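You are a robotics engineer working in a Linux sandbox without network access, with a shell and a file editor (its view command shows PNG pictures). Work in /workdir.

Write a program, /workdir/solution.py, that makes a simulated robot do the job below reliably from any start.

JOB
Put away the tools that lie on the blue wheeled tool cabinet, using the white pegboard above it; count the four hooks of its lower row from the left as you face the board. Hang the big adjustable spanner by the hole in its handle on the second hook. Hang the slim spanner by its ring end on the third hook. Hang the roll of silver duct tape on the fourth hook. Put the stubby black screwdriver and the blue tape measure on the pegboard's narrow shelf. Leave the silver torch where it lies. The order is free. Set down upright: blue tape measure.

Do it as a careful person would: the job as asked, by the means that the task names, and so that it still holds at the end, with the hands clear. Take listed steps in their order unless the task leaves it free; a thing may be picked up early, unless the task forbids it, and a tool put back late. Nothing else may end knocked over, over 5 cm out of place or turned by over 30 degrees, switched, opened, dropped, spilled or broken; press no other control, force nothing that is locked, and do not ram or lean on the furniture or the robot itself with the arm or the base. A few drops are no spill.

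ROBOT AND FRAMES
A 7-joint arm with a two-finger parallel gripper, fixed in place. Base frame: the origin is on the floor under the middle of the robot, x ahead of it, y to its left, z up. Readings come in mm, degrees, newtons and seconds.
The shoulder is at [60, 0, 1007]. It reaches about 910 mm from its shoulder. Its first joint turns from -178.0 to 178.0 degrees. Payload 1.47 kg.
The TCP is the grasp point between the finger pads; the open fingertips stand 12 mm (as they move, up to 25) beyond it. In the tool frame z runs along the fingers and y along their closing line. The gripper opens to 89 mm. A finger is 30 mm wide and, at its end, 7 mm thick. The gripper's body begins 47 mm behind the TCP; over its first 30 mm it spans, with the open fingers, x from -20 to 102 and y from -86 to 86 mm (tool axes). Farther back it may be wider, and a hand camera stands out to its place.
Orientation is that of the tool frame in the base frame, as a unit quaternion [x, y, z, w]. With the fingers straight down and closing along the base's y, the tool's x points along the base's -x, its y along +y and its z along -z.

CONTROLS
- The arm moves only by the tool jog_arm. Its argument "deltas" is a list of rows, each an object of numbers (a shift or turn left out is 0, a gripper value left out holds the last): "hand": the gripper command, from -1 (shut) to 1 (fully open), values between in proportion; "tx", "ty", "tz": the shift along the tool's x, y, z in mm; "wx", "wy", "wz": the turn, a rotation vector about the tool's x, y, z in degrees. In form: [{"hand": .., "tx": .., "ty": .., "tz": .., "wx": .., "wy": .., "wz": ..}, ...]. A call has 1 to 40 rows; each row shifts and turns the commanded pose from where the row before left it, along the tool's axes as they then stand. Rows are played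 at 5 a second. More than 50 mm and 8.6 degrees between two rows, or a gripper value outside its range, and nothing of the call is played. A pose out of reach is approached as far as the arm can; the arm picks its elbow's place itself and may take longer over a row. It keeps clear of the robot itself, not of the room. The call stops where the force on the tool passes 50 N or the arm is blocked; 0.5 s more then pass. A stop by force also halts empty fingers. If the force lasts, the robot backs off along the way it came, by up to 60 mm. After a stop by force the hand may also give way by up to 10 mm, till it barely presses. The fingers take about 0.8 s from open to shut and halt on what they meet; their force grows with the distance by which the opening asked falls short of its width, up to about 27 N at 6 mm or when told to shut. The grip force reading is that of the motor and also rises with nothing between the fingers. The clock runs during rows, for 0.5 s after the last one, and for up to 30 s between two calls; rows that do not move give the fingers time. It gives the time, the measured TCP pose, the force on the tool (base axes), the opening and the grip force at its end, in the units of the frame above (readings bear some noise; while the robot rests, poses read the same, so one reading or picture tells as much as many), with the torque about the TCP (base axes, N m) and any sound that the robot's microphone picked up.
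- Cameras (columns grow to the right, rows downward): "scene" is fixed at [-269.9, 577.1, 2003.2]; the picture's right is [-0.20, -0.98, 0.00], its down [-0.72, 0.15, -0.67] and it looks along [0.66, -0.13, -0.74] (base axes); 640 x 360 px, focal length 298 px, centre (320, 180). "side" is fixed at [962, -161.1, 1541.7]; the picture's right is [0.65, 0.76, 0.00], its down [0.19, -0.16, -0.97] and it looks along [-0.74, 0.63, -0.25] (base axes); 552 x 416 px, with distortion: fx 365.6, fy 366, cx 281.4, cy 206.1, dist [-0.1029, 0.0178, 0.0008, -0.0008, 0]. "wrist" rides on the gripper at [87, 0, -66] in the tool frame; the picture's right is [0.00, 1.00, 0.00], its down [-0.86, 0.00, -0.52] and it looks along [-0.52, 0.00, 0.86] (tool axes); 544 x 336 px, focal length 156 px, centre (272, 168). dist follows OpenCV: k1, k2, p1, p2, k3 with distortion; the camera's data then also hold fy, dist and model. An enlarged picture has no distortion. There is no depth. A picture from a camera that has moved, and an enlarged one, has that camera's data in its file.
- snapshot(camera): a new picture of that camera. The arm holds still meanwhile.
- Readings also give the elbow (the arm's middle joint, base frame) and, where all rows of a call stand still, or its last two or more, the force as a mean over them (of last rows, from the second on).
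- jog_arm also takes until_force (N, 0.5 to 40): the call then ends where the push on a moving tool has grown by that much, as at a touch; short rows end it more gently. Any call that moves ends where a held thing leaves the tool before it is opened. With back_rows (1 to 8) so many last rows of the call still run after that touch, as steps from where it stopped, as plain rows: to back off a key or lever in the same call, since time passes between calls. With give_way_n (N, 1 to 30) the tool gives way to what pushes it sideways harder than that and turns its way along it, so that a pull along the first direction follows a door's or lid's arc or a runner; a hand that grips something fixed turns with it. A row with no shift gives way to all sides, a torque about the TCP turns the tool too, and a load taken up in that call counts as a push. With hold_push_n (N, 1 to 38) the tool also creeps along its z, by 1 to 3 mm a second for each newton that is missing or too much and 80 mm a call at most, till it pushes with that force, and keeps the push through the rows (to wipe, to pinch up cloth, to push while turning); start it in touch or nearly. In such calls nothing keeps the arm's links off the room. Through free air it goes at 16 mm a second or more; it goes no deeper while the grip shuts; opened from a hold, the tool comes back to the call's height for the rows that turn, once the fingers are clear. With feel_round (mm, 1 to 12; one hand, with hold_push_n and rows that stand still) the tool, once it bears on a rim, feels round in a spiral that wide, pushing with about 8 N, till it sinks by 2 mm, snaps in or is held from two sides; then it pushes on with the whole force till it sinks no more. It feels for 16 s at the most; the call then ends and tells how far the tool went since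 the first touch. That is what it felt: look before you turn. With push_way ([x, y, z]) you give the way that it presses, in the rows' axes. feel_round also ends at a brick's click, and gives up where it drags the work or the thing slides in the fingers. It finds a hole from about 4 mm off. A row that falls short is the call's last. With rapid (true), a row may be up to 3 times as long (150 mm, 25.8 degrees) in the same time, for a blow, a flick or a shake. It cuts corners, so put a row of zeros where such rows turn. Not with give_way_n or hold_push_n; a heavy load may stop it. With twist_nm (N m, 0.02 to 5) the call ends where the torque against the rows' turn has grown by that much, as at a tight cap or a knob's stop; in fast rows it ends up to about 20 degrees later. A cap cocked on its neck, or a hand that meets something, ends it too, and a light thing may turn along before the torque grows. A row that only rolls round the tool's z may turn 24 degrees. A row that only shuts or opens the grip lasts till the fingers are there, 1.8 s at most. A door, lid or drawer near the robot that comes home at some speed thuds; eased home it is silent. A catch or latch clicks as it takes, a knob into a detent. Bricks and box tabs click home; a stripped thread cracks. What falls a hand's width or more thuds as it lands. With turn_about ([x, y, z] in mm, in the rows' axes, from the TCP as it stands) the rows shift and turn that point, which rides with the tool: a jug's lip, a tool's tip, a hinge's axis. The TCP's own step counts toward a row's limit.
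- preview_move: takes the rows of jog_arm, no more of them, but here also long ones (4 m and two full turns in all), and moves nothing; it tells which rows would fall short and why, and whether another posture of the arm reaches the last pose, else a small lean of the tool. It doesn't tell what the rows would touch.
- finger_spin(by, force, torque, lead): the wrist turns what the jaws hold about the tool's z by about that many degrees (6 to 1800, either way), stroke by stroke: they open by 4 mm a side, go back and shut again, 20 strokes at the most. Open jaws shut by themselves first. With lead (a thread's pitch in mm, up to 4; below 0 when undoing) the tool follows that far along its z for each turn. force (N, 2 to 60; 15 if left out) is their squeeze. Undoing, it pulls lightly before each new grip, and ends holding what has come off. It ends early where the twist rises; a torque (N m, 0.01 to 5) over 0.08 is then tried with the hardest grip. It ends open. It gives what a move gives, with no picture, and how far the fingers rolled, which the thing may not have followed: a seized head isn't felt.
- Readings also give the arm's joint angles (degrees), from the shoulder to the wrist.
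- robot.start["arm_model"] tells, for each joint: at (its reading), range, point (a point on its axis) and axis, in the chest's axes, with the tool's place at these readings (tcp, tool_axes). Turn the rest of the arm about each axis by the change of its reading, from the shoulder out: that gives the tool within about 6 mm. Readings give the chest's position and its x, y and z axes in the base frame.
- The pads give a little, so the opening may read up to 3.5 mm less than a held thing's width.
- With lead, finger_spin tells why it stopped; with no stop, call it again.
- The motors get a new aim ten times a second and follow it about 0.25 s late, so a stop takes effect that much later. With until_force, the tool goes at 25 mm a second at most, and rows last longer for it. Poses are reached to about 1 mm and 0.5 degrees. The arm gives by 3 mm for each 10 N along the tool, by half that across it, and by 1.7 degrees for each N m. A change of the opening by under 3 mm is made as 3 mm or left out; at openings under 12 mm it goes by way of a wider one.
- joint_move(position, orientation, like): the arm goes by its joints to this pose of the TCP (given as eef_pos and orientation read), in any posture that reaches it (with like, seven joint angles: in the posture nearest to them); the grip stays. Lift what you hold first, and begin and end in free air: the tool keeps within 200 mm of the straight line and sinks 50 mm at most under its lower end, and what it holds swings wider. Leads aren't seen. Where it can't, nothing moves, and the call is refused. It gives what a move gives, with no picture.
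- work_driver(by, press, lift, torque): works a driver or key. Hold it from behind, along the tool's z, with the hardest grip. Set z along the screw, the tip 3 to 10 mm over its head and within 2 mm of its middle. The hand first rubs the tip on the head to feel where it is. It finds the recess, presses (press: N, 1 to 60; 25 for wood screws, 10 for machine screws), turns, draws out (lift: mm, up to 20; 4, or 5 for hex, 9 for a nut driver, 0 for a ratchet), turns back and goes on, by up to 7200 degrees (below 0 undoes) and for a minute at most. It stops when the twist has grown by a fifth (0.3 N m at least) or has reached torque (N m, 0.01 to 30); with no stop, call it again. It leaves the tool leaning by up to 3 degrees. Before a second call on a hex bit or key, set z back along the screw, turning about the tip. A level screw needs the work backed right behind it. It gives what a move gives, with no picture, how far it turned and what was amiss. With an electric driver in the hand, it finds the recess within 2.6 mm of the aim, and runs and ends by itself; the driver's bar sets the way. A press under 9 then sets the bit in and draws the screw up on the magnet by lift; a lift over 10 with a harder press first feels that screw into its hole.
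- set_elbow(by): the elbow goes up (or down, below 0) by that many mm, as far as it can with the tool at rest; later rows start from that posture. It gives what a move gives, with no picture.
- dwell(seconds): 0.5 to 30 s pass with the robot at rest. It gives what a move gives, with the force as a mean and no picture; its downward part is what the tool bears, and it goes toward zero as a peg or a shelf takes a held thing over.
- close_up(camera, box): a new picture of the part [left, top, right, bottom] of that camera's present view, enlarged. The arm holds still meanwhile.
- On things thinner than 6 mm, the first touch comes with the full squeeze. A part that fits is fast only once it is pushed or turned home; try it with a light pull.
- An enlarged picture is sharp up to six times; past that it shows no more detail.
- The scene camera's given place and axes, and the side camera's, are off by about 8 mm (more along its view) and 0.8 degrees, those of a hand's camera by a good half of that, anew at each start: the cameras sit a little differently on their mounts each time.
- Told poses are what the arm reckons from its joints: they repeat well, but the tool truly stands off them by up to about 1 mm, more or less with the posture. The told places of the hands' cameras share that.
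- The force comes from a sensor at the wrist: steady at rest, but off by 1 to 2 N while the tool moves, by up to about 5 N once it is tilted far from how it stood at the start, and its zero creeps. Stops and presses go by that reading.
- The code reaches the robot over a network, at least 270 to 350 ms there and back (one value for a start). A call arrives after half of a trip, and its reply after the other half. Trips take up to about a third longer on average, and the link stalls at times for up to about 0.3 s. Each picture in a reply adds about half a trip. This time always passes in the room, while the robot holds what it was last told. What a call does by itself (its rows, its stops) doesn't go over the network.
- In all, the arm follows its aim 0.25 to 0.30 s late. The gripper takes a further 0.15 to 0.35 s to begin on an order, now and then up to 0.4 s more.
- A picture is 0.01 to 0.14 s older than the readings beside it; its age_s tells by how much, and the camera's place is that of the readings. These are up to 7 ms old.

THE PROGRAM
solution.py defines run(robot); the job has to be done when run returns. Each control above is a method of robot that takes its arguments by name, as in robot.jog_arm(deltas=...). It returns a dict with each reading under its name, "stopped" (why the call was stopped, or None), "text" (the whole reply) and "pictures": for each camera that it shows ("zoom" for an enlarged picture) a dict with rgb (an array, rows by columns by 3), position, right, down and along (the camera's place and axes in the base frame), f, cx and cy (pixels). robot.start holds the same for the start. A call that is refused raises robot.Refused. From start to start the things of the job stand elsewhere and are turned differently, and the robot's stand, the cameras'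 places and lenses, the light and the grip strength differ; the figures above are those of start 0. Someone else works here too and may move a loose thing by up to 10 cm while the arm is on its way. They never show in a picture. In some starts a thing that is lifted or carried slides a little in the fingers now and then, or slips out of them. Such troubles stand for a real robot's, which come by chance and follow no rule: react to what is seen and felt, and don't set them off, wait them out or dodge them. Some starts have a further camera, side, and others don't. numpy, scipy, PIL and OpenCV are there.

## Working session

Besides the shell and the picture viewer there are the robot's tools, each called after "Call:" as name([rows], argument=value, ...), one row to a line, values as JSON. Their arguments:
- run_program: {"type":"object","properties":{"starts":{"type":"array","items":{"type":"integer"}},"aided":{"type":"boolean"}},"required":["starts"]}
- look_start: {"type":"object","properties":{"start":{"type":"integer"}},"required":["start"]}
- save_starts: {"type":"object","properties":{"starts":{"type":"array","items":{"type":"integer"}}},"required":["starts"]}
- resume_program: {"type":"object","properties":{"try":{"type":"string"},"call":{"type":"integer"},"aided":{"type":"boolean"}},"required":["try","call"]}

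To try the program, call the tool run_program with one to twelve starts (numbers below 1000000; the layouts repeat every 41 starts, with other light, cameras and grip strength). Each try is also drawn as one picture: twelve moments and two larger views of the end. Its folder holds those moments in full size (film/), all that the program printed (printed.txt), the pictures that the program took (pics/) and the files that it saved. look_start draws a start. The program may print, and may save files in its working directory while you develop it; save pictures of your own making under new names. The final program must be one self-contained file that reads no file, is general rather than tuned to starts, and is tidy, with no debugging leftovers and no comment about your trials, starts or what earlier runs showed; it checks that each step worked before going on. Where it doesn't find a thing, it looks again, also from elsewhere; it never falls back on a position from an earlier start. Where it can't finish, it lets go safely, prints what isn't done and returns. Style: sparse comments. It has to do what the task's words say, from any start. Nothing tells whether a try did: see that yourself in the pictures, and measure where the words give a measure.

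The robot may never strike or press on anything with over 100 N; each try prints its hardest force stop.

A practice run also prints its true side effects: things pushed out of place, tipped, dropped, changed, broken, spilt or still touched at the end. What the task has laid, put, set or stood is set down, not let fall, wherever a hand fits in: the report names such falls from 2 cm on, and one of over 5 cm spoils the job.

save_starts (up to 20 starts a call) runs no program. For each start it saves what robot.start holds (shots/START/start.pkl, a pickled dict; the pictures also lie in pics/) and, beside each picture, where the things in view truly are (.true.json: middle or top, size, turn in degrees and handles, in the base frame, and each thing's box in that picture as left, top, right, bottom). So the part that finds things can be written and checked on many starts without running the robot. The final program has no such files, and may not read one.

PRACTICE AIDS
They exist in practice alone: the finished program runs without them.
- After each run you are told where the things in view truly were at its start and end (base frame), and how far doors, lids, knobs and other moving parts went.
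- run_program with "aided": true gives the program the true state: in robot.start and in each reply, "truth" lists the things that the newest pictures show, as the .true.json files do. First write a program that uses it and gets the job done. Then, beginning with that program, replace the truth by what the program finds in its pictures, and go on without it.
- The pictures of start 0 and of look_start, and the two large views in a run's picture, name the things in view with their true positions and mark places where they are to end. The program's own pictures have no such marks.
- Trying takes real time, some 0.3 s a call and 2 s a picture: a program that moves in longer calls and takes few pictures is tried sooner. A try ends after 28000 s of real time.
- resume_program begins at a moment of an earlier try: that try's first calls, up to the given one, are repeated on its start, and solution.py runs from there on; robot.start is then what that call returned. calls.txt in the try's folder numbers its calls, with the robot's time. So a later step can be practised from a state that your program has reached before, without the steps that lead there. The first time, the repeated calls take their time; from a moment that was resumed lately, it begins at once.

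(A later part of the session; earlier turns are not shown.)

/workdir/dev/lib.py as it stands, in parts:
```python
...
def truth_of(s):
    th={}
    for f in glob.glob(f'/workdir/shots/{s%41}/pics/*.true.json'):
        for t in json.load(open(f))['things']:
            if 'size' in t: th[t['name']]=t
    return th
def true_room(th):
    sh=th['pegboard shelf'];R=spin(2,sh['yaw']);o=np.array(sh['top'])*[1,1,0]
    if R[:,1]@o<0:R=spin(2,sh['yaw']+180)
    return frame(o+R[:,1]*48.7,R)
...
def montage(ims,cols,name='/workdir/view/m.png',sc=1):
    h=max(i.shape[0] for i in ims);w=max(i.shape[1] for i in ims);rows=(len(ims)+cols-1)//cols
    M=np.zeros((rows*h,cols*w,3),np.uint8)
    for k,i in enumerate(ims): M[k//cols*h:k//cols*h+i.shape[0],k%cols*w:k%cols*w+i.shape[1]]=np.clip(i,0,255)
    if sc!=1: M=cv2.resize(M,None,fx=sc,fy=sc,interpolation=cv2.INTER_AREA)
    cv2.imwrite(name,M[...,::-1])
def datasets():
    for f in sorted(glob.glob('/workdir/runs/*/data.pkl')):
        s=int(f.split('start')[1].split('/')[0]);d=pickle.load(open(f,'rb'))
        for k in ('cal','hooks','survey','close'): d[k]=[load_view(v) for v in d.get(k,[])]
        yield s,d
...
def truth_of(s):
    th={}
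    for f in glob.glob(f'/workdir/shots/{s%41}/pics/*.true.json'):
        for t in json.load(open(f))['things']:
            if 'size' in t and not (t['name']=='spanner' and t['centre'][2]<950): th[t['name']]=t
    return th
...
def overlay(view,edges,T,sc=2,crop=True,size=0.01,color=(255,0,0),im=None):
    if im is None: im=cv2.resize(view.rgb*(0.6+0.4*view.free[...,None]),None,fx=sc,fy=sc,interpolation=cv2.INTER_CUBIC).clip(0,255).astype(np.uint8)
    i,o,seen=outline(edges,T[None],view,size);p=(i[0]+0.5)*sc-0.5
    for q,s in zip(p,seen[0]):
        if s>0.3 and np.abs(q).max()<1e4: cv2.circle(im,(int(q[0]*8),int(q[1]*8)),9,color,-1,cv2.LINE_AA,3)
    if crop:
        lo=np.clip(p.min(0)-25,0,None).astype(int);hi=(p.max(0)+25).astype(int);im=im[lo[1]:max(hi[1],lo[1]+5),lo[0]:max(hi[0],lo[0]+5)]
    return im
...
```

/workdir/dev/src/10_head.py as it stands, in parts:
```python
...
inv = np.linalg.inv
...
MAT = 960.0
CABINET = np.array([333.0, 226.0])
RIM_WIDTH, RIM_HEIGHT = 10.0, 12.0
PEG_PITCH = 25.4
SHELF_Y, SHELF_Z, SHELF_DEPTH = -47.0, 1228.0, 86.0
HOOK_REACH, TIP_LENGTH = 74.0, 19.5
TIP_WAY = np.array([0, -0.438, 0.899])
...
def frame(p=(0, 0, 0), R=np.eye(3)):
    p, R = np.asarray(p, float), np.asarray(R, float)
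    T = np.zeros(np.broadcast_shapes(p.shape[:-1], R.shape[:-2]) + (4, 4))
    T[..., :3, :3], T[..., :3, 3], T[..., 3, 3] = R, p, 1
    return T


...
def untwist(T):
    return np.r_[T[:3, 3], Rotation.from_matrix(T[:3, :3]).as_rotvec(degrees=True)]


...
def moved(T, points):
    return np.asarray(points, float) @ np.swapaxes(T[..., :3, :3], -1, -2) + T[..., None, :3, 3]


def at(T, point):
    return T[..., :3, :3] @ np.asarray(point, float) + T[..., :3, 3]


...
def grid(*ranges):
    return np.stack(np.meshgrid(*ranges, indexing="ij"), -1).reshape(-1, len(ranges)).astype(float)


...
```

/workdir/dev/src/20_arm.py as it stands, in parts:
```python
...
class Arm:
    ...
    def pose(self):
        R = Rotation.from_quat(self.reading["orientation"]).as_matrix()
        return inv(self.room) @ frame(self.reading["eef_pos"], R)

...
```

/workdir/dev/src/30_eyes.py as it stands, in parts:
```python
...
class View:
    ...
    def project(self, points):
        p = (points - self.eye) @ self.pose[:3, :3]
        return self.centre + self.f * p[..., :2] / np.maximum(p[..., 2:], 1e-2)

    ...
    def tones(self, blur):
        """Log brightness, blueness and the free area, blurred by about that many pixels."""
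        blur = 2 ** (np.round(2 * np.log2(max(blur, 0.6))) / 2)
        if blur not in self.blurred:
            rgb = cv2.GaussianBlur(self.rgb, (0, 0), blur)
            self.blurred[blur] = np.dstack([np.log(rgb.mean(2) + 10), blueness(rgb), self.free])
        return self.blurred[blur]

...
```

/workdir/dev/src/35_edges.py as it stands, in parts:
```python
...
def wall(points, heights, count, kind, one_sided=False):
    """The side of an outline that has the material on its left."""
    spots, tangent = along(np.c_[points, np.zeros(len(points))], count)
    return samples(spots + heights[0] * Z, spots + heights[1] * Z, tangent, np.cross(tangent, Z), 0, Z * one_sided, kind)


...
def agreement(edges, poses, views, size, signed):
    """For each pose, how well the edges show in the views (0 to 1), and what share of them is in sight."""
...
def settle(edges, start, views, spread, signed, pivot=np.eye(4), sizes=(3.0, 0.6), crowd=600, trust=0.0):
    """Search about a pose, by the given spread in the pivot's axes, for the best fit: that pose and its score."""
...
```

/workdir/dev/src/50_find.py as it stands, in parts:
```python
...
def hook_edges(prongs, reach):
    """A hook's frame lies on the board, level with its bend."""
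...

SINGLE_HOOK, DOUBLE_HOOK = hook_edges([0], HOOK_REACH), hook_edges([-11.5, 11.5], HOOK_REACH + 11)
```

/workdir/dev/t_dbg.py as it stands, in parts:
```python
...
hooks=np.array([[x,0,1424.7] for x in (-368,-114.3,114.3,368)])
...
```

View /workdir/view/m.png

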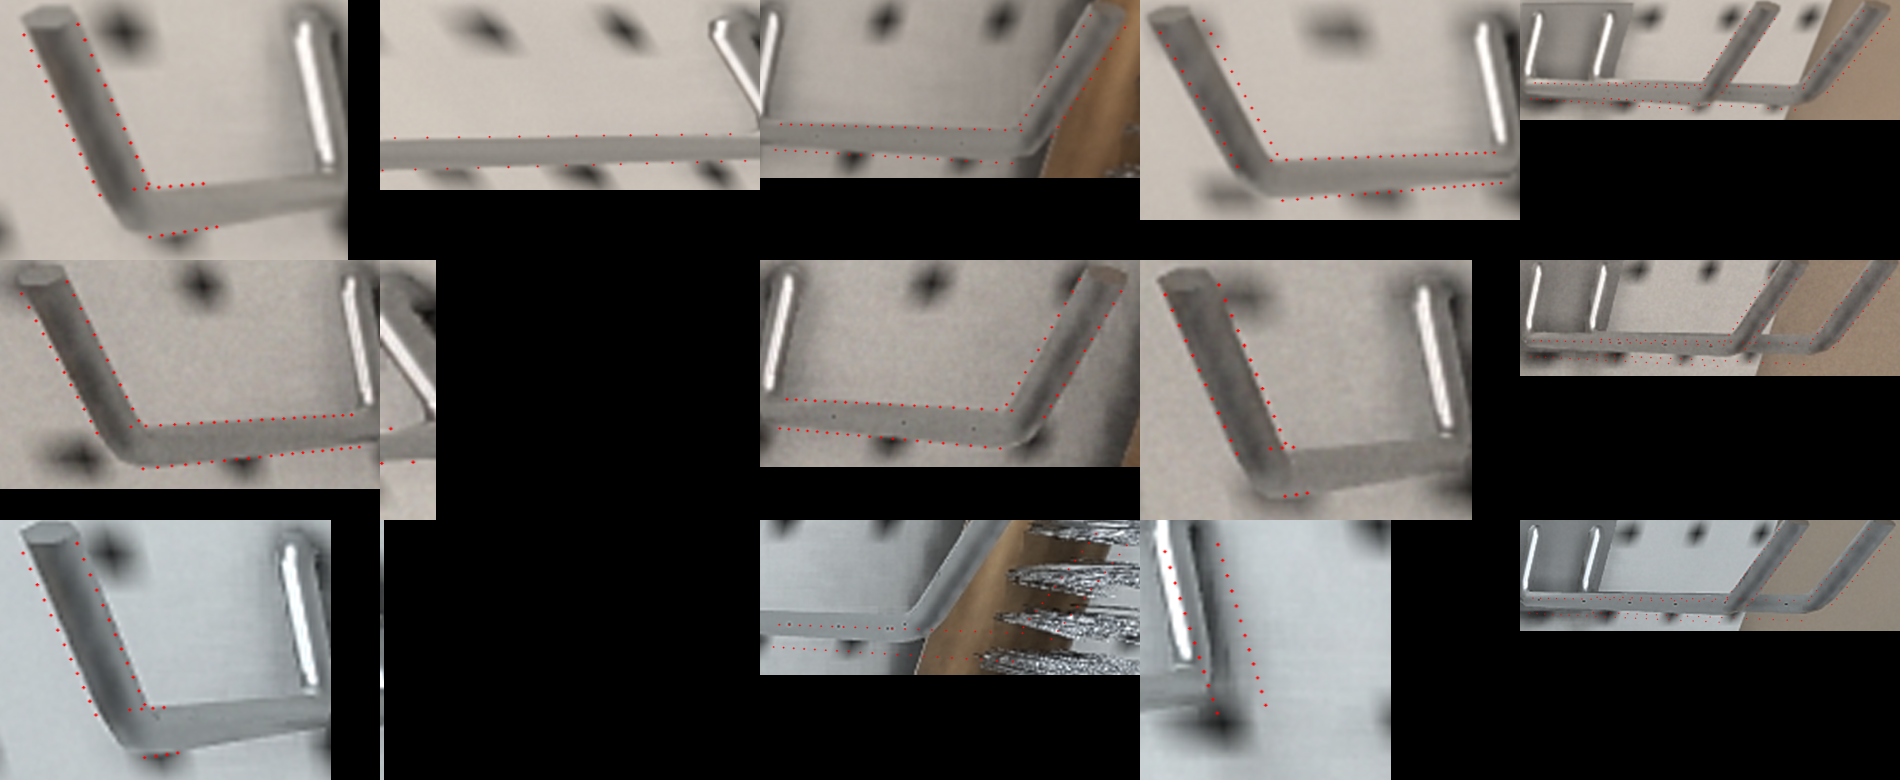

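```bash
cd /workdir; python3 - <<'E'
s=open('dev/src/50_find.py').read()
a=s.index("SINGLE_HOOK, DOUBLE_HOOK =")
s=s[:a]+'''SINGLE_HOOK = hook_edges([0], HOOK_REACH)
HOOK_ROW = np.vstack([hook_edges(HOOK_XS[1:3], HOOK_REACH), hook_edges(HOOK_XS[3] + np.array([-11.5, 11.5]), HOOK_REACH + 11)])
RIM = np.vstack([wall(grid((-1, 1), (-1, 1))[order] * (CABINET - inset), (MAT + RIM_HEIGHT, MAT), 40, BLUE)
                 for order, inset in (([0, 2, 3, 1, 0], 0), ([0, 1, 3, 2, 0], RIM_WIDTH))])


def find_hook_row(views):
    """The middle of the lower row, from its three free hooks."""
    tries = grid(np.arange(-45, 46, 1.5), [0], np.arange(1385, 1460, 1.5))
    start = frame(tries[np.concatenate([agreement(HOOK_ROW, frame(part), views, 2, True)[0]
                                        for part in np.array_split(tries, 4)]).argmax()])
    return settle(HOOK_ROW, start, views, (1.5, 0, 1.5, 0, 0, 0), True, start, (2, 1), 60)


'''
open('dev/src/50_find.py','w').write(s)
s=open('dev/src/10_head.py').read()
s=s.replace("HOOK_REACH, TIP_LENGTH","HOOK_XS = PEG_PITCH * np.array([-14.5, -4.5, 4.5, 14.5])\nHOOK_REACH, TIP_LENGTH")
open('dev/src/10_head.py','w').write(s)
E
cat > dev/t_hook.py <<'E'
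exec(open('/workdir/dev/lib.py').read())
for s,d in datasets():
    th=truth_of(s);Tr=inv(d['room'])@true_room(th);t0=time.time()
    r=find_hook_row(d['cal']);r2=find_hook_row(d['cal']+d['hooks'][1:])
    c=settle(RIM,d['cabinet'],d['survey'],(7,5,0,0,0,0.7),True,d['cabinet'],(6,1.5),200)
    print(s,at(inv(Tr),r.pose[:3,3]),round(r.score,2),at(inv(Tr),r2.pose[:3,3]),round(r2.score,2),untwist(inv(Tr)@c.pose)[[0,1,5]],round(c.score,2),round(time.time()-t0,1))
E
python3 dev/t_hook.py
```

```text
1 [   0.9     1.53 1425.47] 0.19 [  -0.54    1.54 1420.79] 0.17 [   3.4  -210.47   -0.05] 0.59 12.5
18 [   4.49    1.28 1420.54] 0.3 [  -0.12    1.28 1421.12] 0.3 [  -4.81 -210.03    0.08] 0.53 11.8
3 [   3.83    0.41 1424.83] 0.21 [   1.99    0.41 1423.52] 0.18 [  -3.98 -210.64    0.05] 0.49 11.2
10 [  -0.37    1.23 1421.1 ] 0.33 [  -0.48    1.23 1421.45] 0.37 [   4.27 -207.23   -0.29] 0.53 10.5
11 [  -3.9     1.32 1425.83] 0.21 [   0.5     1.31 1422.67] 0.17 [   4.65 -209.39   -0.1 ] 0.64 11.8
20 [  -1.89    0.17 1421.44] 0.26 [  -1.29    0.16 1421.44] 0.32 [  -4.66 -206.46   -0.38] 0.46 11.4
23 [  -8.29   -0.55 1419.93] 0.28 [  -0.23   -0.55 1421.59] 0.19 [  -5.95 -210.29    0.07] 0.48 11.6
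27 [   2.88    0.3  1420.  ] 0.31 [   2.19    0.31 1420.52] 0.33 [   4.39 -207.41   -0.43] 0.49 11.7
35 [  14.45    1.03 1423.94] 0.11 [  20.77    1.07 1423.36] 0.13 [   6.01 -210.91    0.06] 0.6 11.9
5 [   0.11    0.01 1424.21] 0.26 [  -0.01    0.01 1423.4 ] 0.3 [  -3.62 -207.77   -0.37] 0.47 12.1
```

```bash
cd /workdir; cat > dev/t_rim.py <<'E'
exec(open('/workdir/dev/lib.py').read())
data=[(s,d,inv(d['room'])@true_room(truth_of(s))) for s,d in datasets()]
for name,pts,nrm in (('left',lambda o,t:(-o,t),(-1,0)),('right',lambda o,t:(o,t),(1,0)),('back',lambda o,t:(t,o-218),(0,1)),('front',lambda o,t:(t,-o-218),(0,-1))):
    base=333 if nrm[0] else 226;offs=np.arange(-22,20,2.0);print(name,offs+base)
    for z in (960,972,978):
        prof=[]
        for s,d,Tr in data:
            for v in d['survey']:
                ts=np.linspace(-380,-60,20) if nrm[0] else np.linspace(-250,250,20)
                P=np.array([[(*pts(base+o,t),z) for t in ts] for o in offs]);px=v.project(moved(Tr,P)).astype(np.float32)
                im=cv2.remap(v.tones(0.6),px,None,cv2.INTER_LINEAR);ok=(im[...,2]>0.99).all(0)
                if ok.sum()>3: prof.append(im[:,ok,1].mean(1))
        print(z,(np.mean(prof,0)*100).round().astype(int))
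s,d,Tr=data[3]
montage([overlay(v,RIM,Tr@frame((0,-218,0)),1.5,False) for v in d['survey'][:2]+d['survey'][3:5]],2)
E
python3 dev/t_rim.py
```

```text
left [311. 313. 315. 317. 319. 321. 323. 325. 327. 329. 331. 333. 335. 337. 339. 341. 343. 345. 347. 349. 351.]
960 [-3 -3 -3 -2 -2 -2 -2 -2  0  5 16 28 33 31 28 27 24 16  6  0 -3]
972 [-2 -2 -1  2  4  8 15 27 33 32 27 26 23 14  2 -4 -6 -6 -6 -6 -6]
978 [ 2  4  6  8 13 23 31 32 26 23 20 13  2 -4 -6 -6 -6 -6 -6 -7 -7]
right [311. 313. 315. 317. 319. 321. 323. 325. 327. 329. 331. 333. 335. 337. 339. 341. 343. 345. 347. 349. 351.]
960 [-2 -2 -2 -2 -1 -1 -1  0  2 12 30 42 44 40 37 35 31 24 15  8 -1]
972 [-1  0  3  7 12 17 25 38 43 39 33 31 26 16  7  2 -2 -5 -6 -7 -7]
978 [ 8 12 15 17 22 30 38 39 32 24 20 14  7  2  0 -4 -6 -6 -7 -7 -6]
back [204. 206. 208. 210. 212. 214. 216. 218. 220. 222. 224. 226. 228. 230. 232. 234. 236. 238. 240. 242. 244.]
960 [-1 -1 -1 -1 -1 -1 -1 -1  0  0  0  2  9 22 34 40 42 40 36 32 29]
972 [-1 -1  0  0  1  3  8 17 28 37 41 41 37 30 29 25 15  1 -6 -9 -9]
978 [ 0  1  4  9 16 25 34 39 40 36 31 27 24 15  2 -6 -9 -9 -9 -9 -9]
front [204. 206. 208. 210. 212. 214. 216. 218. 220. 222. 224. 226. 228. 230. 232. 234. 236. 238. 240. 242. 244.]
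960 [ 0  0  2 10 24 28 25 22 20 13  7  2  1  0  0 -1 -1 -1 -1  0  0]
972 [ 0  3 16 27 25 23 22 16  9  4  2  1  0 -1 -1 -1 -1 -1 -1 -1 -1]
978 [ 1 11 24 25 23 22 18 10  4  2  1  0  0 -1 -1 -1 -1 -1 -1 -1 -1]
```

View /workdir/view/m.png

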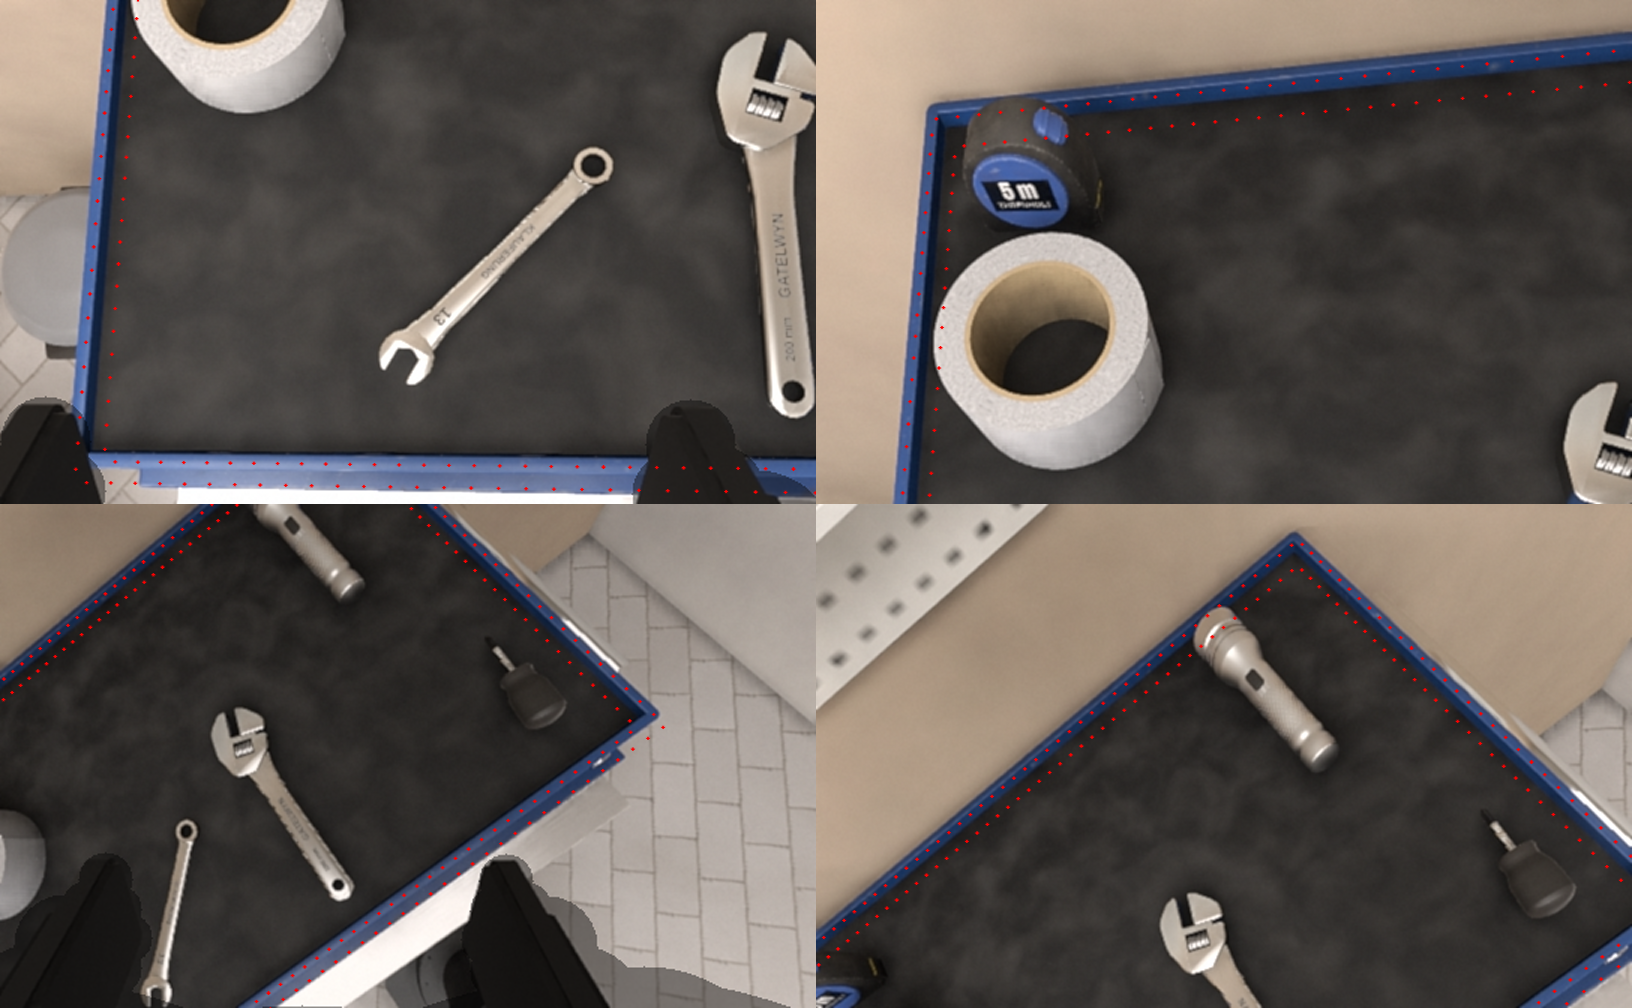

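```bash
cd /workdir/dev && wc -l src/*.py *.py && cat src/10_head.py src/20_arm.py
```

```text
  132 src/10_head.py
  277 src/20_arm.py
  166 src/30_eyes.py
  108 src/35_edges.py
  186 src/40_things.py
  121 src/50_find.py
  114 src/60_plan.py
   51 cal0.py
   56 collect.py
   20 dbg.py
   33 ex1.py
   20 ex2.py
   27 ex3.py
   31 exlib.py
   70 exp1.py
   24 exp2.py
   12 exph.py
   44 kin.py
   53 lib.py
   16 meas.py
   15 meas2.py
   14 mont.py
    7 shots.py
    7 spy.py
   23 summ.py
    6 t_cab.py
   15 t_dbg.py
   13 t_fit.py
    6 t_hook.py
   15 t_plan.py
   15 t_rim.py
    4 t_room.py
   19 t_search.py
   12 t_show.py
   24 t_tm.py
   11 zero.py
 1767 total
"""Put the tools on the cabinet away on the pegboard.

Work is done in a room frame: x runs right along the board, y into the board
(its face is y = 0) and z up from the floor. Lengths are in mm, angles in degrees.
"""
import copy
from collections import namedtuple

import cv2
import numpy as np
from scipy import ndimage
from scipy.optimize import least_squares
from scipy.spatial.transform import Rotation

X, Y, Z = np.eye(3)
inv = np.linalg.inv
rng = np.random.default_rng(0)

MAT = 960.0
CABINET = np.array([333.0, 226.0])
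RIM_WIDTH, RIM_HEIGHT = 10.0, 12.0
PEG_PITCH = 25.4
SHELF_Y, SHELF_Z, SHELF_DEPTH = -47.0, 1228.0, 86.0
HOOK_XS = PEG_PITCH * np.array([-14.5, -4.5, 4.5, 14.5])
HOOK_REACH, TIP_LENGTH = 74.0, 19.5
TIP_WAY = np.array([0, -0.438, 0.899])


class Trouble(Exception):
    """A step did not work out."""


class Lost(Trouble):
    """The carried thing has left the fingers."""


# ---------------------------------------------------------------- geometry

def unit(v):
    v = np.asarray(v, float)
    return v / np.maximum(np.linalg.norm(v, axis=-1, keepdims=True), 1e-9)


def frame(p=(0, 0, 0), R=np.eye(3)):
    p, R = np.asarray(p, float), np.asarray(R, float)
    T = np.zeros(np.broadcast_shapes(p.shape[:-1], R.shape[:-2]) + (4, 4))
    T[..., :3, :3], T[..., :3, 3], T[..., 3, 3] = R, p, 1
    return T


def spin(axis, angle):
    a = np.radians(angle)
    i, j = (axis + 1) % 3, (axis + 2) % 3
    R = np.zeros(np.shape(a) + (3, 3))
    R[..., axis, axis] = 1
    R[..., i, i] = R[..., j, j] = np.cos(a)
    R[..., j, i], R[..., i, j] = np.sin(a), -np.sin(a)
    return R


def turn(axis, angle):
    return frame(R=spin(axis, angle))


def twist(v):
    """Frames from rows of a shift and a rotation vector."""
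    v = np.asarray(v, float)
    return frame(v[..., :3], Rotation.from_rotvec(v[..., 3:], degrees=True).as_matrix())


def untwist(T):
    return np.r_[T[:3, 3], Rotation.from_matrix(T[:3, :3]).as_rotvec(degrees=True)]


def apart(A, B):
    """Distance and angle between two poses."""
    d = untwist(inv(A) @ B)
    return np.linalg.norm(d[:3]), np.linalg.norm(d[3:])


def axes(z, x):
    z = unit(z)
    x = unit(x - np.dot(x, z) * z)
    return np.stack([x, np.cross(z, x), z], 1)


def moved(T, points):
    return np.asarray(points, float) @ np.swapaxes(T[..., :3, :3], -1, -2) + T[..., None, :3, 3]


def at(T, point):
    return T[..., :3, :3] @ np.asarray(point, float) + T[..., :3, 3]


def between(A, B, step, angle):
    """Poses from after A up to B, no more than a step or an angle apart."""
    d = untwist(inv(A) @ B)
    n = int(np.ceil(max(np.linalg.norm(d[:3]) / step, np.linalg.norm(d[3:]) / angle, 1e-6)))
    return list(A @ twist(np.arange(1, n + 1)[:, None] / n * d))


def heading(v):
    return np.degrees(np.arctan2(v[1], v[0]))


def grid(*ranges):
    return np.stack(np.meshgrid(*ranges, indexing="ij"), -1).reshape(-1, len(ranges)).astype(float)


def block(low, high):
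    """An obstacle: middle, half sizes, yaw and corner radius in plan."""
    low, high = np.array(low, float), np.array(high, float)
    return np.r_[(low + high) / 2, (high - low) / 2, 0, 0]


def gaps(balls, blocks):
    """For each ball (x, y, z, radius), its distance from the nearest block."""
    best = np.full(balls.shape[:-1], 1e3)
    for x, y, z, hx, hy, hz, yaw, r in blocks:
        c, s = np.cos(np.radians(yaw)), np.sin(np.radians(yaw))
        dx, dy = balls[..., 0] - x, balls[..., 1] - y
        plan = np.hypot(np.maximum(np.abs(c * dx + s * dy) - hx + r, 0),
                        np.maximum(np.abs(c * dy - s * dx) - hy + r, 0)) - r
        best = np.minimum(best, np.hypot(np.maximum(plan, 0), np.maximum(np.abs(balls[..., 2] - z) - hz, 0)))
    return best - balls[..., 3]


def carried(T, balls):
    p = moved(T, balls[:, :3])
    return np.concatenate([p, np.broadcast_to(balls[:, 3:], p.shape[:-1] + (1,))], -1)


# ---------------------------------------------------------------- the arm

SHOULDER = np.array([60.0, 0, 1007])
UPPER, FORE, WRIST = np.array([[52.5, 0, 293], [-77.5, 0, 342.5], [-76, 0, 246.8]])
FLIP = np.diag([-1.0, -1, 1])
OPEN = 88.9
MAST = [block((-140, 130, 700), (-60, 210, 1500)), block((-135, 80, 1495), (15, 260, 1595))]
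COLUMN = [block((-10, -70, 600), (130, 70, 1070))]
UPPER_BALLS = np.array([[20, 0, 170, 70], [52, 0, 250, 62], [52, 45, 293, 62], [52, -45, 293, 62]], float)
FORE_BALLS = np.array([[-45, 0, 35, 65], [-77, 0, 90, 54], [-77, 0, 150, 52], [-77, 0, 210, 52]], float)
YOKE_BALLS = np.array([[0, s * y, z, r] for s in (-1, 1) for y, z, r in ((35, -85, 42), (50, -40, 40), (48, 0, 44))], float)
WRIST_BALLS = np.array([[0, 0, 0, 48], [-40, 0, 10, 50], [-76, 0, -5, 50], [-76, 0, 35, 46]], float)


def finger_tip(width):
    """How far the fingertips stand beyond the TCP at an opening."""
    return np.sqrt(55.0 ** 2 - (35.5 - (OPEN - width) / 2) ** 2) - 30


def hand_balls(width):
    tip, w = finger_tip(width), width / 2
    side = [(x, w + 4, tip - z, 4) for x in (-11, 0, 11) for z in (4, 13)]
    side += [(x, w + 7, tip - z, 7) for x in (-8, 8) for z in (20, 33)]
    side += [(0, w + 13, tip - 47, 15), (0, 44 + 0.8 * w, -44 - 0.6 * w, 12), (0, 30 + w, -40 - 0.3 * w, 12),
             (0, 31, -69, 24), (0, 25, -100, 31), (0, 17, -135, 38), (-45, 8, -100, 21)]
    middle = [(0, 0, -69, 24), (0, 0, -175, 41), (0, -45, -175, 14), (95, 0, -88, 24), (62, 0, -116, 14)]
    return np.array(side + [(x, -y, z, r) for x, y, z, r in side] + middle, float)


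def links(q):
    """Frames of the upper arm, forearm, wrist yoke, wrist and tool in the base frame."""
    R3 = spin(2, q[..., 0]) @ spin(1, q[..., 1]) @ spin(2, q[..., 2])
    R4 = R3 @ spin(1, q[..., 3])
    R5 = R4 @ spin(2, q[..., 4])
    R6 = R5 @ spin(1, q[..., 5])
    elbow = SHOULDER + R3 @ UPPER
    wrist = elbow + R4 @ FORE
    return (frame(SHOULDER, R3), frame(elbow, R4), frame(wrist, R5), frame(wrist, R6),
            frame(wrist + R6 @ WRIST, R6 @ spin(2, q[..., 6]) @ FLIP))


def solve(T, limits):
    """Joint angles that give a tool pose, sampled over the last joint."""
    q7 = np.arange(limits[6, 0], limits[6, 1], 2.0)
    R6 = T[:3, :3] @ FLIP @ spin(2, -q7)
    wrist = T[:3, 3] - SHOULDER - R6 @ WRIST
    a, b = np.linalg.norm(UPPER), np.linalg.norm(FORE)
    bend = ((wrist ** 2).sum(1) - a * a - b * b) / (2 * a * b)
    q7, R6, wrist, bend = (v[np.abs(bend) < 0.985] for v in (q7, R6, wrist, bend))
    q4 = np.degrees(np.arccos(bend) + np.arctan2(UPPER[0], UPPER[2]) - np.arctan2(FORE[0], FORE[2]))
    R4 = spin(1, q4)
    w, w3 = unit(wrist), unit(UPPER + R4 @ FORE)
    cone = (w3 * R4[:, :, 2]).sum(1)
    f3 = unit(R4[:, :, 2] - cone[:, None] * w3)
    lean = (R6[:, :, 1] * w).sum(1)
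    e1 = unit(R6[:, :, 1] - lean[:, None] * w)
    swivel = -cone * lean / np.sqrt((1 - cone ** 2) * (1 - lean ** 2) + 1e-12)
    found = []
    for side in (1, -1):
        f = swivel[:, None] * e1 + side * np.sqrt(np.clip(1 - swivel ** 2, 0, 1))[:, None] * np.cross(w, e1)
        R3 = np.stack([w, f, np.cross(w, f)], 2) @ np.stack([w3, f3, np.cross(w3, f3)], 1)
        M = np.swapaxes(R3 @ R4, 1, 2) @ R6
        for s in (1, -1):
            q = np.degrees([np.arctan2(s * R3[:, 1, 2], s * R3[:, 0, 2]), s * np.arccos(np.clip(R3[:, 2, 2], -1, 1)),
                            np.arctan2(s * R3[:, 2, 1], -s * R3[:, 2, 0]), np.radians(q4),
                            np.arctan2(-M[:, 0, 1], M[:, 1, 1]), np.arctan2(-M[:, 2, 0], M[:, 2, 2]), np.radians(q7)])
            found.append(q.T[np.abs(swivel) < 1])
    q = np.concatenate(found)
    return q[((q > limits[:, 0]) & (q < limits[:, 1])).all(1)]


class Arm:
    """Moves the robot in the room frame, clear of the blocks it is given."""

    def __init__(self, robot):
        self.robot, self.reading = robot, robot.start
        self.limits = np.array(robot.start["arm_model"]["range"]) + [8, -8]
        self.room = np.eye(4)
        self.blocks = []
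        self.load = None
        self.held_width = None

    @property
    def pose(self):
        R = Rotation.from_quat(self.reading["orientation"]).as_matrix()
        return inv(self.room) @ frame(self.reading["eef_pos"], R)

    @property
    def joints(self):
        return np.array(self.reading["joint angles"], float)

    @property
    def width(self):
        return self.reading["width"]

    @property
    def force(self):
        return self.room[:3, :3].T @ np.array(self.reading.get("mean force", self.reading["contact_force"]))

    def tool_balls(self, width=None, load=None):
        balls = hand_balls(self.width if width is None else width)
        load = self.load if load is None else load
        return balls if load is None else np.vstack([balls, load])

    def arm_gap(self, q, blocks):
        parts = [carried(T, b) for T, b in zip(links(q), (UPPER_BALLS, FORE_BALLS, YOKE_BALLS, WRIST_BALLS))]
        balls = np.concatenate(parts, -2)
        own = np.minimum(gaps(balls, MAST).min(-1), gaps(balls[..., 8:, :], COLUMN).min(-1))
        balls[..., :3] = moved(inv(self.room), balls[..., :3])
        return np.minimum(own, gaps(balls, blocks).min(-1))

    def gap(self, q):
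        tool, balls = links(q)[4], self.tool_balls()
        own = gaps(carried(tool, balls), MAST + COLUMN).min(-1) - 20
        own = np.minimum(own, np.minimum(150 - q[..., 3], 160 - q[..., 5]) * 4)
        room = gaps(carried(inv(self.room) @ tool, balls), self.blocks).min(-1)
        return np.minimum(np.minimum(own, room), self.arm_gap(q, self.blocks))

    def strain(self, q):
        """A cost for postures with a low elbow, a stretched arm or a joint near its stop."""
        room = np.minimum(q - self.limits[:, 0], self.limits[:, 1] - q)
        return (np.clip(25 - room, 0, None).sum(-1) * 3 + np.clip(np.abs(q[..., 3] - 90) - 30, 0, None) * 3
                + (1300 - links(q)[1][..., 2, 3]) * 0.5)

    def postures(self, poses, blocks):
        """Ways through the poses without a jump of the joints: their first and last postures and a cost."""
        track = [solve(self.room @ poses[0], self.limits)]
        for before, T in zip(poses, poses[1:]):
            q = solve(self.room @ T, self.limits)
            if not len(q) or not len(track[0]):
                return np.zeros((0, 7)), np.zeros((0, 7)), np.zeros(0)
            jump = np.linalg.norm(track[-1][:, None] - q, axis=2)
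            distance, angle = apart(before, T)
            smooth = jump.min(1) < 14 + 0.7 * distance + 2.5 * angle
            track = [t[smooth] for t in track + [q[jump.argmin(1)]]]
        track = np.array(track)
        gap = self.arm_gap(track, blocks).min(0)
        cost = self.strain(track).max(0) + np.clip(50 - gap, 0, None) * 2
        return track[0, gap > 8], track[-1, gap > 8], cost[gap > 8]

    def passable(self, a, b, need):
        q = np.linspace(a, b, int(np.abs(b - a).max() / 2) + 2)
        away = np.abs(q - a).max(1), np.abs(q - b).max(1)
        gap = self.gap(q)
        return (gap >= np.minimum(need, np.minimum(gap[0] + 0.5 * away[0], gap[-1] + 0.5 * away[1]) - 1)).all()

    def route(self, goal, need=25):
        """Postures that lead to the goal, by growing a tree from each end."""
        start = self.joints
        if self.passable(start, goal, need):
            return [goal]
        trees = [[(start, None)], [(goal, None)]]
        for n in range(500):
            spread = 20 + n / 5
            aim = start + rng.random() * (goal - start) + rng.normal(0, spread, 7)
            aim = np.clip(aim, *self.limits.T)
            if self.gap(aim) < need + 10:
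                continue
            ends = []
            for tree in trees:
                node = min(tree, key=lambda t: np.linalg.norm(t[0] - aim))
                if self.passable(node[0], aim, need):
                    tree.append((aim, node))
                    ends.append(tree[-1])
            if len(ends) == 2:
                path, node = [], ends[0]
                while node:
                    path.insert(0, node[0])
                    node = node[1]
                node = ends[1][1]
                while node:
                    path.append(node[0])
                    node = node[1]
                return self.shorten(path, need)[1:]
        raise Trouble("no clear way for the arm")

    def shorten(self, path, need):
        for _ in range(25):
            i = rng.integers(1, len(path) - 1)
            if self.passable(path[i - 1], path[i + 1], need):
                del path[i]
                if len(path) == 2:
                    break
                continue
            q = path[i] + rng.random(7) * 0.6 * ((path[i - 1] + path[i + 1]) / 2 - path[i])
            if self.gap(q) > need and self.passable(path[i - 1], q, need) and self.passable(q, path[i + 1], need):
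                path[i] = q
        return path

    def take(self, reply):
        self.reading = reply
        if self.held_width is not None and self.width < self.held_width * 0.55:
            self.held_width = self.load = None
            raise Lost("it slipped out of the fingers")
        return reply["stopped"]

    def travel(self, goals, costs):
        """Go to the tool pose that the postures share, planning anew if the elbow goes its own way."""
        target = inv(self.room) @ links(goals[0])[4]
        stuck = 0
        for _ in range(14):
            way = [self.joints] + self.route(goals[(costs + np.linalg.norm(goals - self.joints, axis=1)).argmin()])
            dense = np.concatenate([np.linspace(a, b, int(np.abs(b - a).max()) + 2)[1:] for a, b in zip(way, way[1:])])
            poses = inv(self.room) @ links(dense)[4]
            step, angle = (40, 8) if self.load is None else (25, 6)
            rows, last = [], self.pose
            for i in range(len(poses)):
                ahead = apart(last, poses[min(i + 1, len(poses) - 1)])
                if i == len(poses) - 1 or ahead[0] > step or ahead[1] > angle:
                    rows.append(i)
                    last = poses[i]
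            for n in range(0, len(rows), 12):
                leg = rows[n:n + 12]
                stop = self.jog(poses[leg], 49, 8.5)
                if stop and "force" in stop:
                    raise Trouble(f"the arm was stopped on its way ({stop})")
                if not self.is_at(poses[leg[-1]]):
                    stuck += 1
                    if stuck > 1:
                        self.repose(dense[leg[-1]])
                    break
                if leg[-1] != rows[-1] and np.abs(self.joints - dense[leg[-1]]).max() > 30:
                    break
            if self.is_at(target):
                return
        raise Trouble("the arm does not get there")

    def is_at(self, T):
        distance, angle = apart(self.pose, T)
        return distance < 5 and angle < 2.5

    def repose(self, q):
        """Let the robot change to a posture by its joints, which is only safe in free air."""
        T = links(q)[4]
        if min(self.gap(q), self.gap(self.joints)) > 70:
            try:
                self.take(self.robot.joint_move(position=T[:3, 3].tolist(), like=q.tolist(),
                                                orientation=Rotation.from_matrix(T[:3, :3]).as_quat().tolist()))
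            except self.robot.Refused:
                pass

    def reach(self, poses):
        """Go to the handiest of several tool poses; earlier ones are preferred."""
        options = []
        for rank, T in enumerate(poses):
            if gaps(carried(T, self.tool_balls()), self.blocks).min() > 20:
                q, _, cost = self.postures([T], self.blocks)
                if len(q):
                    options.append(((cost + np.linalg.norm(q - self.joints, axis=1)).min() + 6 * rank, q, cost))
        if not options:
            raise Trouble("a pose is out of reach")
        self.travel(*min(options, key=lambda o: o[0])[1:])

    def jog(self, poses, step=12.0, angle=4.0, **options):
        """Go in straight lines through the poses; returns why the arm stopped, if it did."""
        path = [self.pose]
        for T in poses:
            path += between(path[-1], T, step, angle)
        keys = ("tx", "ty", "tz", "wx", "wy", "wz")
        rows = [dict(zip(keys, untwist(inv(a) @ b).tolist())) for a, b in zip(path, path[1:])]
        for i in range(0, len(rows), 40):
            stop = self.take(self.robot.jog_arm(deltas=rows[i:i + 40], **options))
            if stop:
                return stop
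        return None

    def shift(self, v, **options):
        return self.jog([frame(v) @ self.pose], **options)

    def rest(self, seconds=0.5):
        self.take(self.robot.dwell(seconds=seconds))
        return self.force

    def set_width(self, width):
        self.take(self.robot.jog_arm(deltas=[{"hand": float(np.clip(2 * width / OPEN - 1, -1, 1))}]))
```

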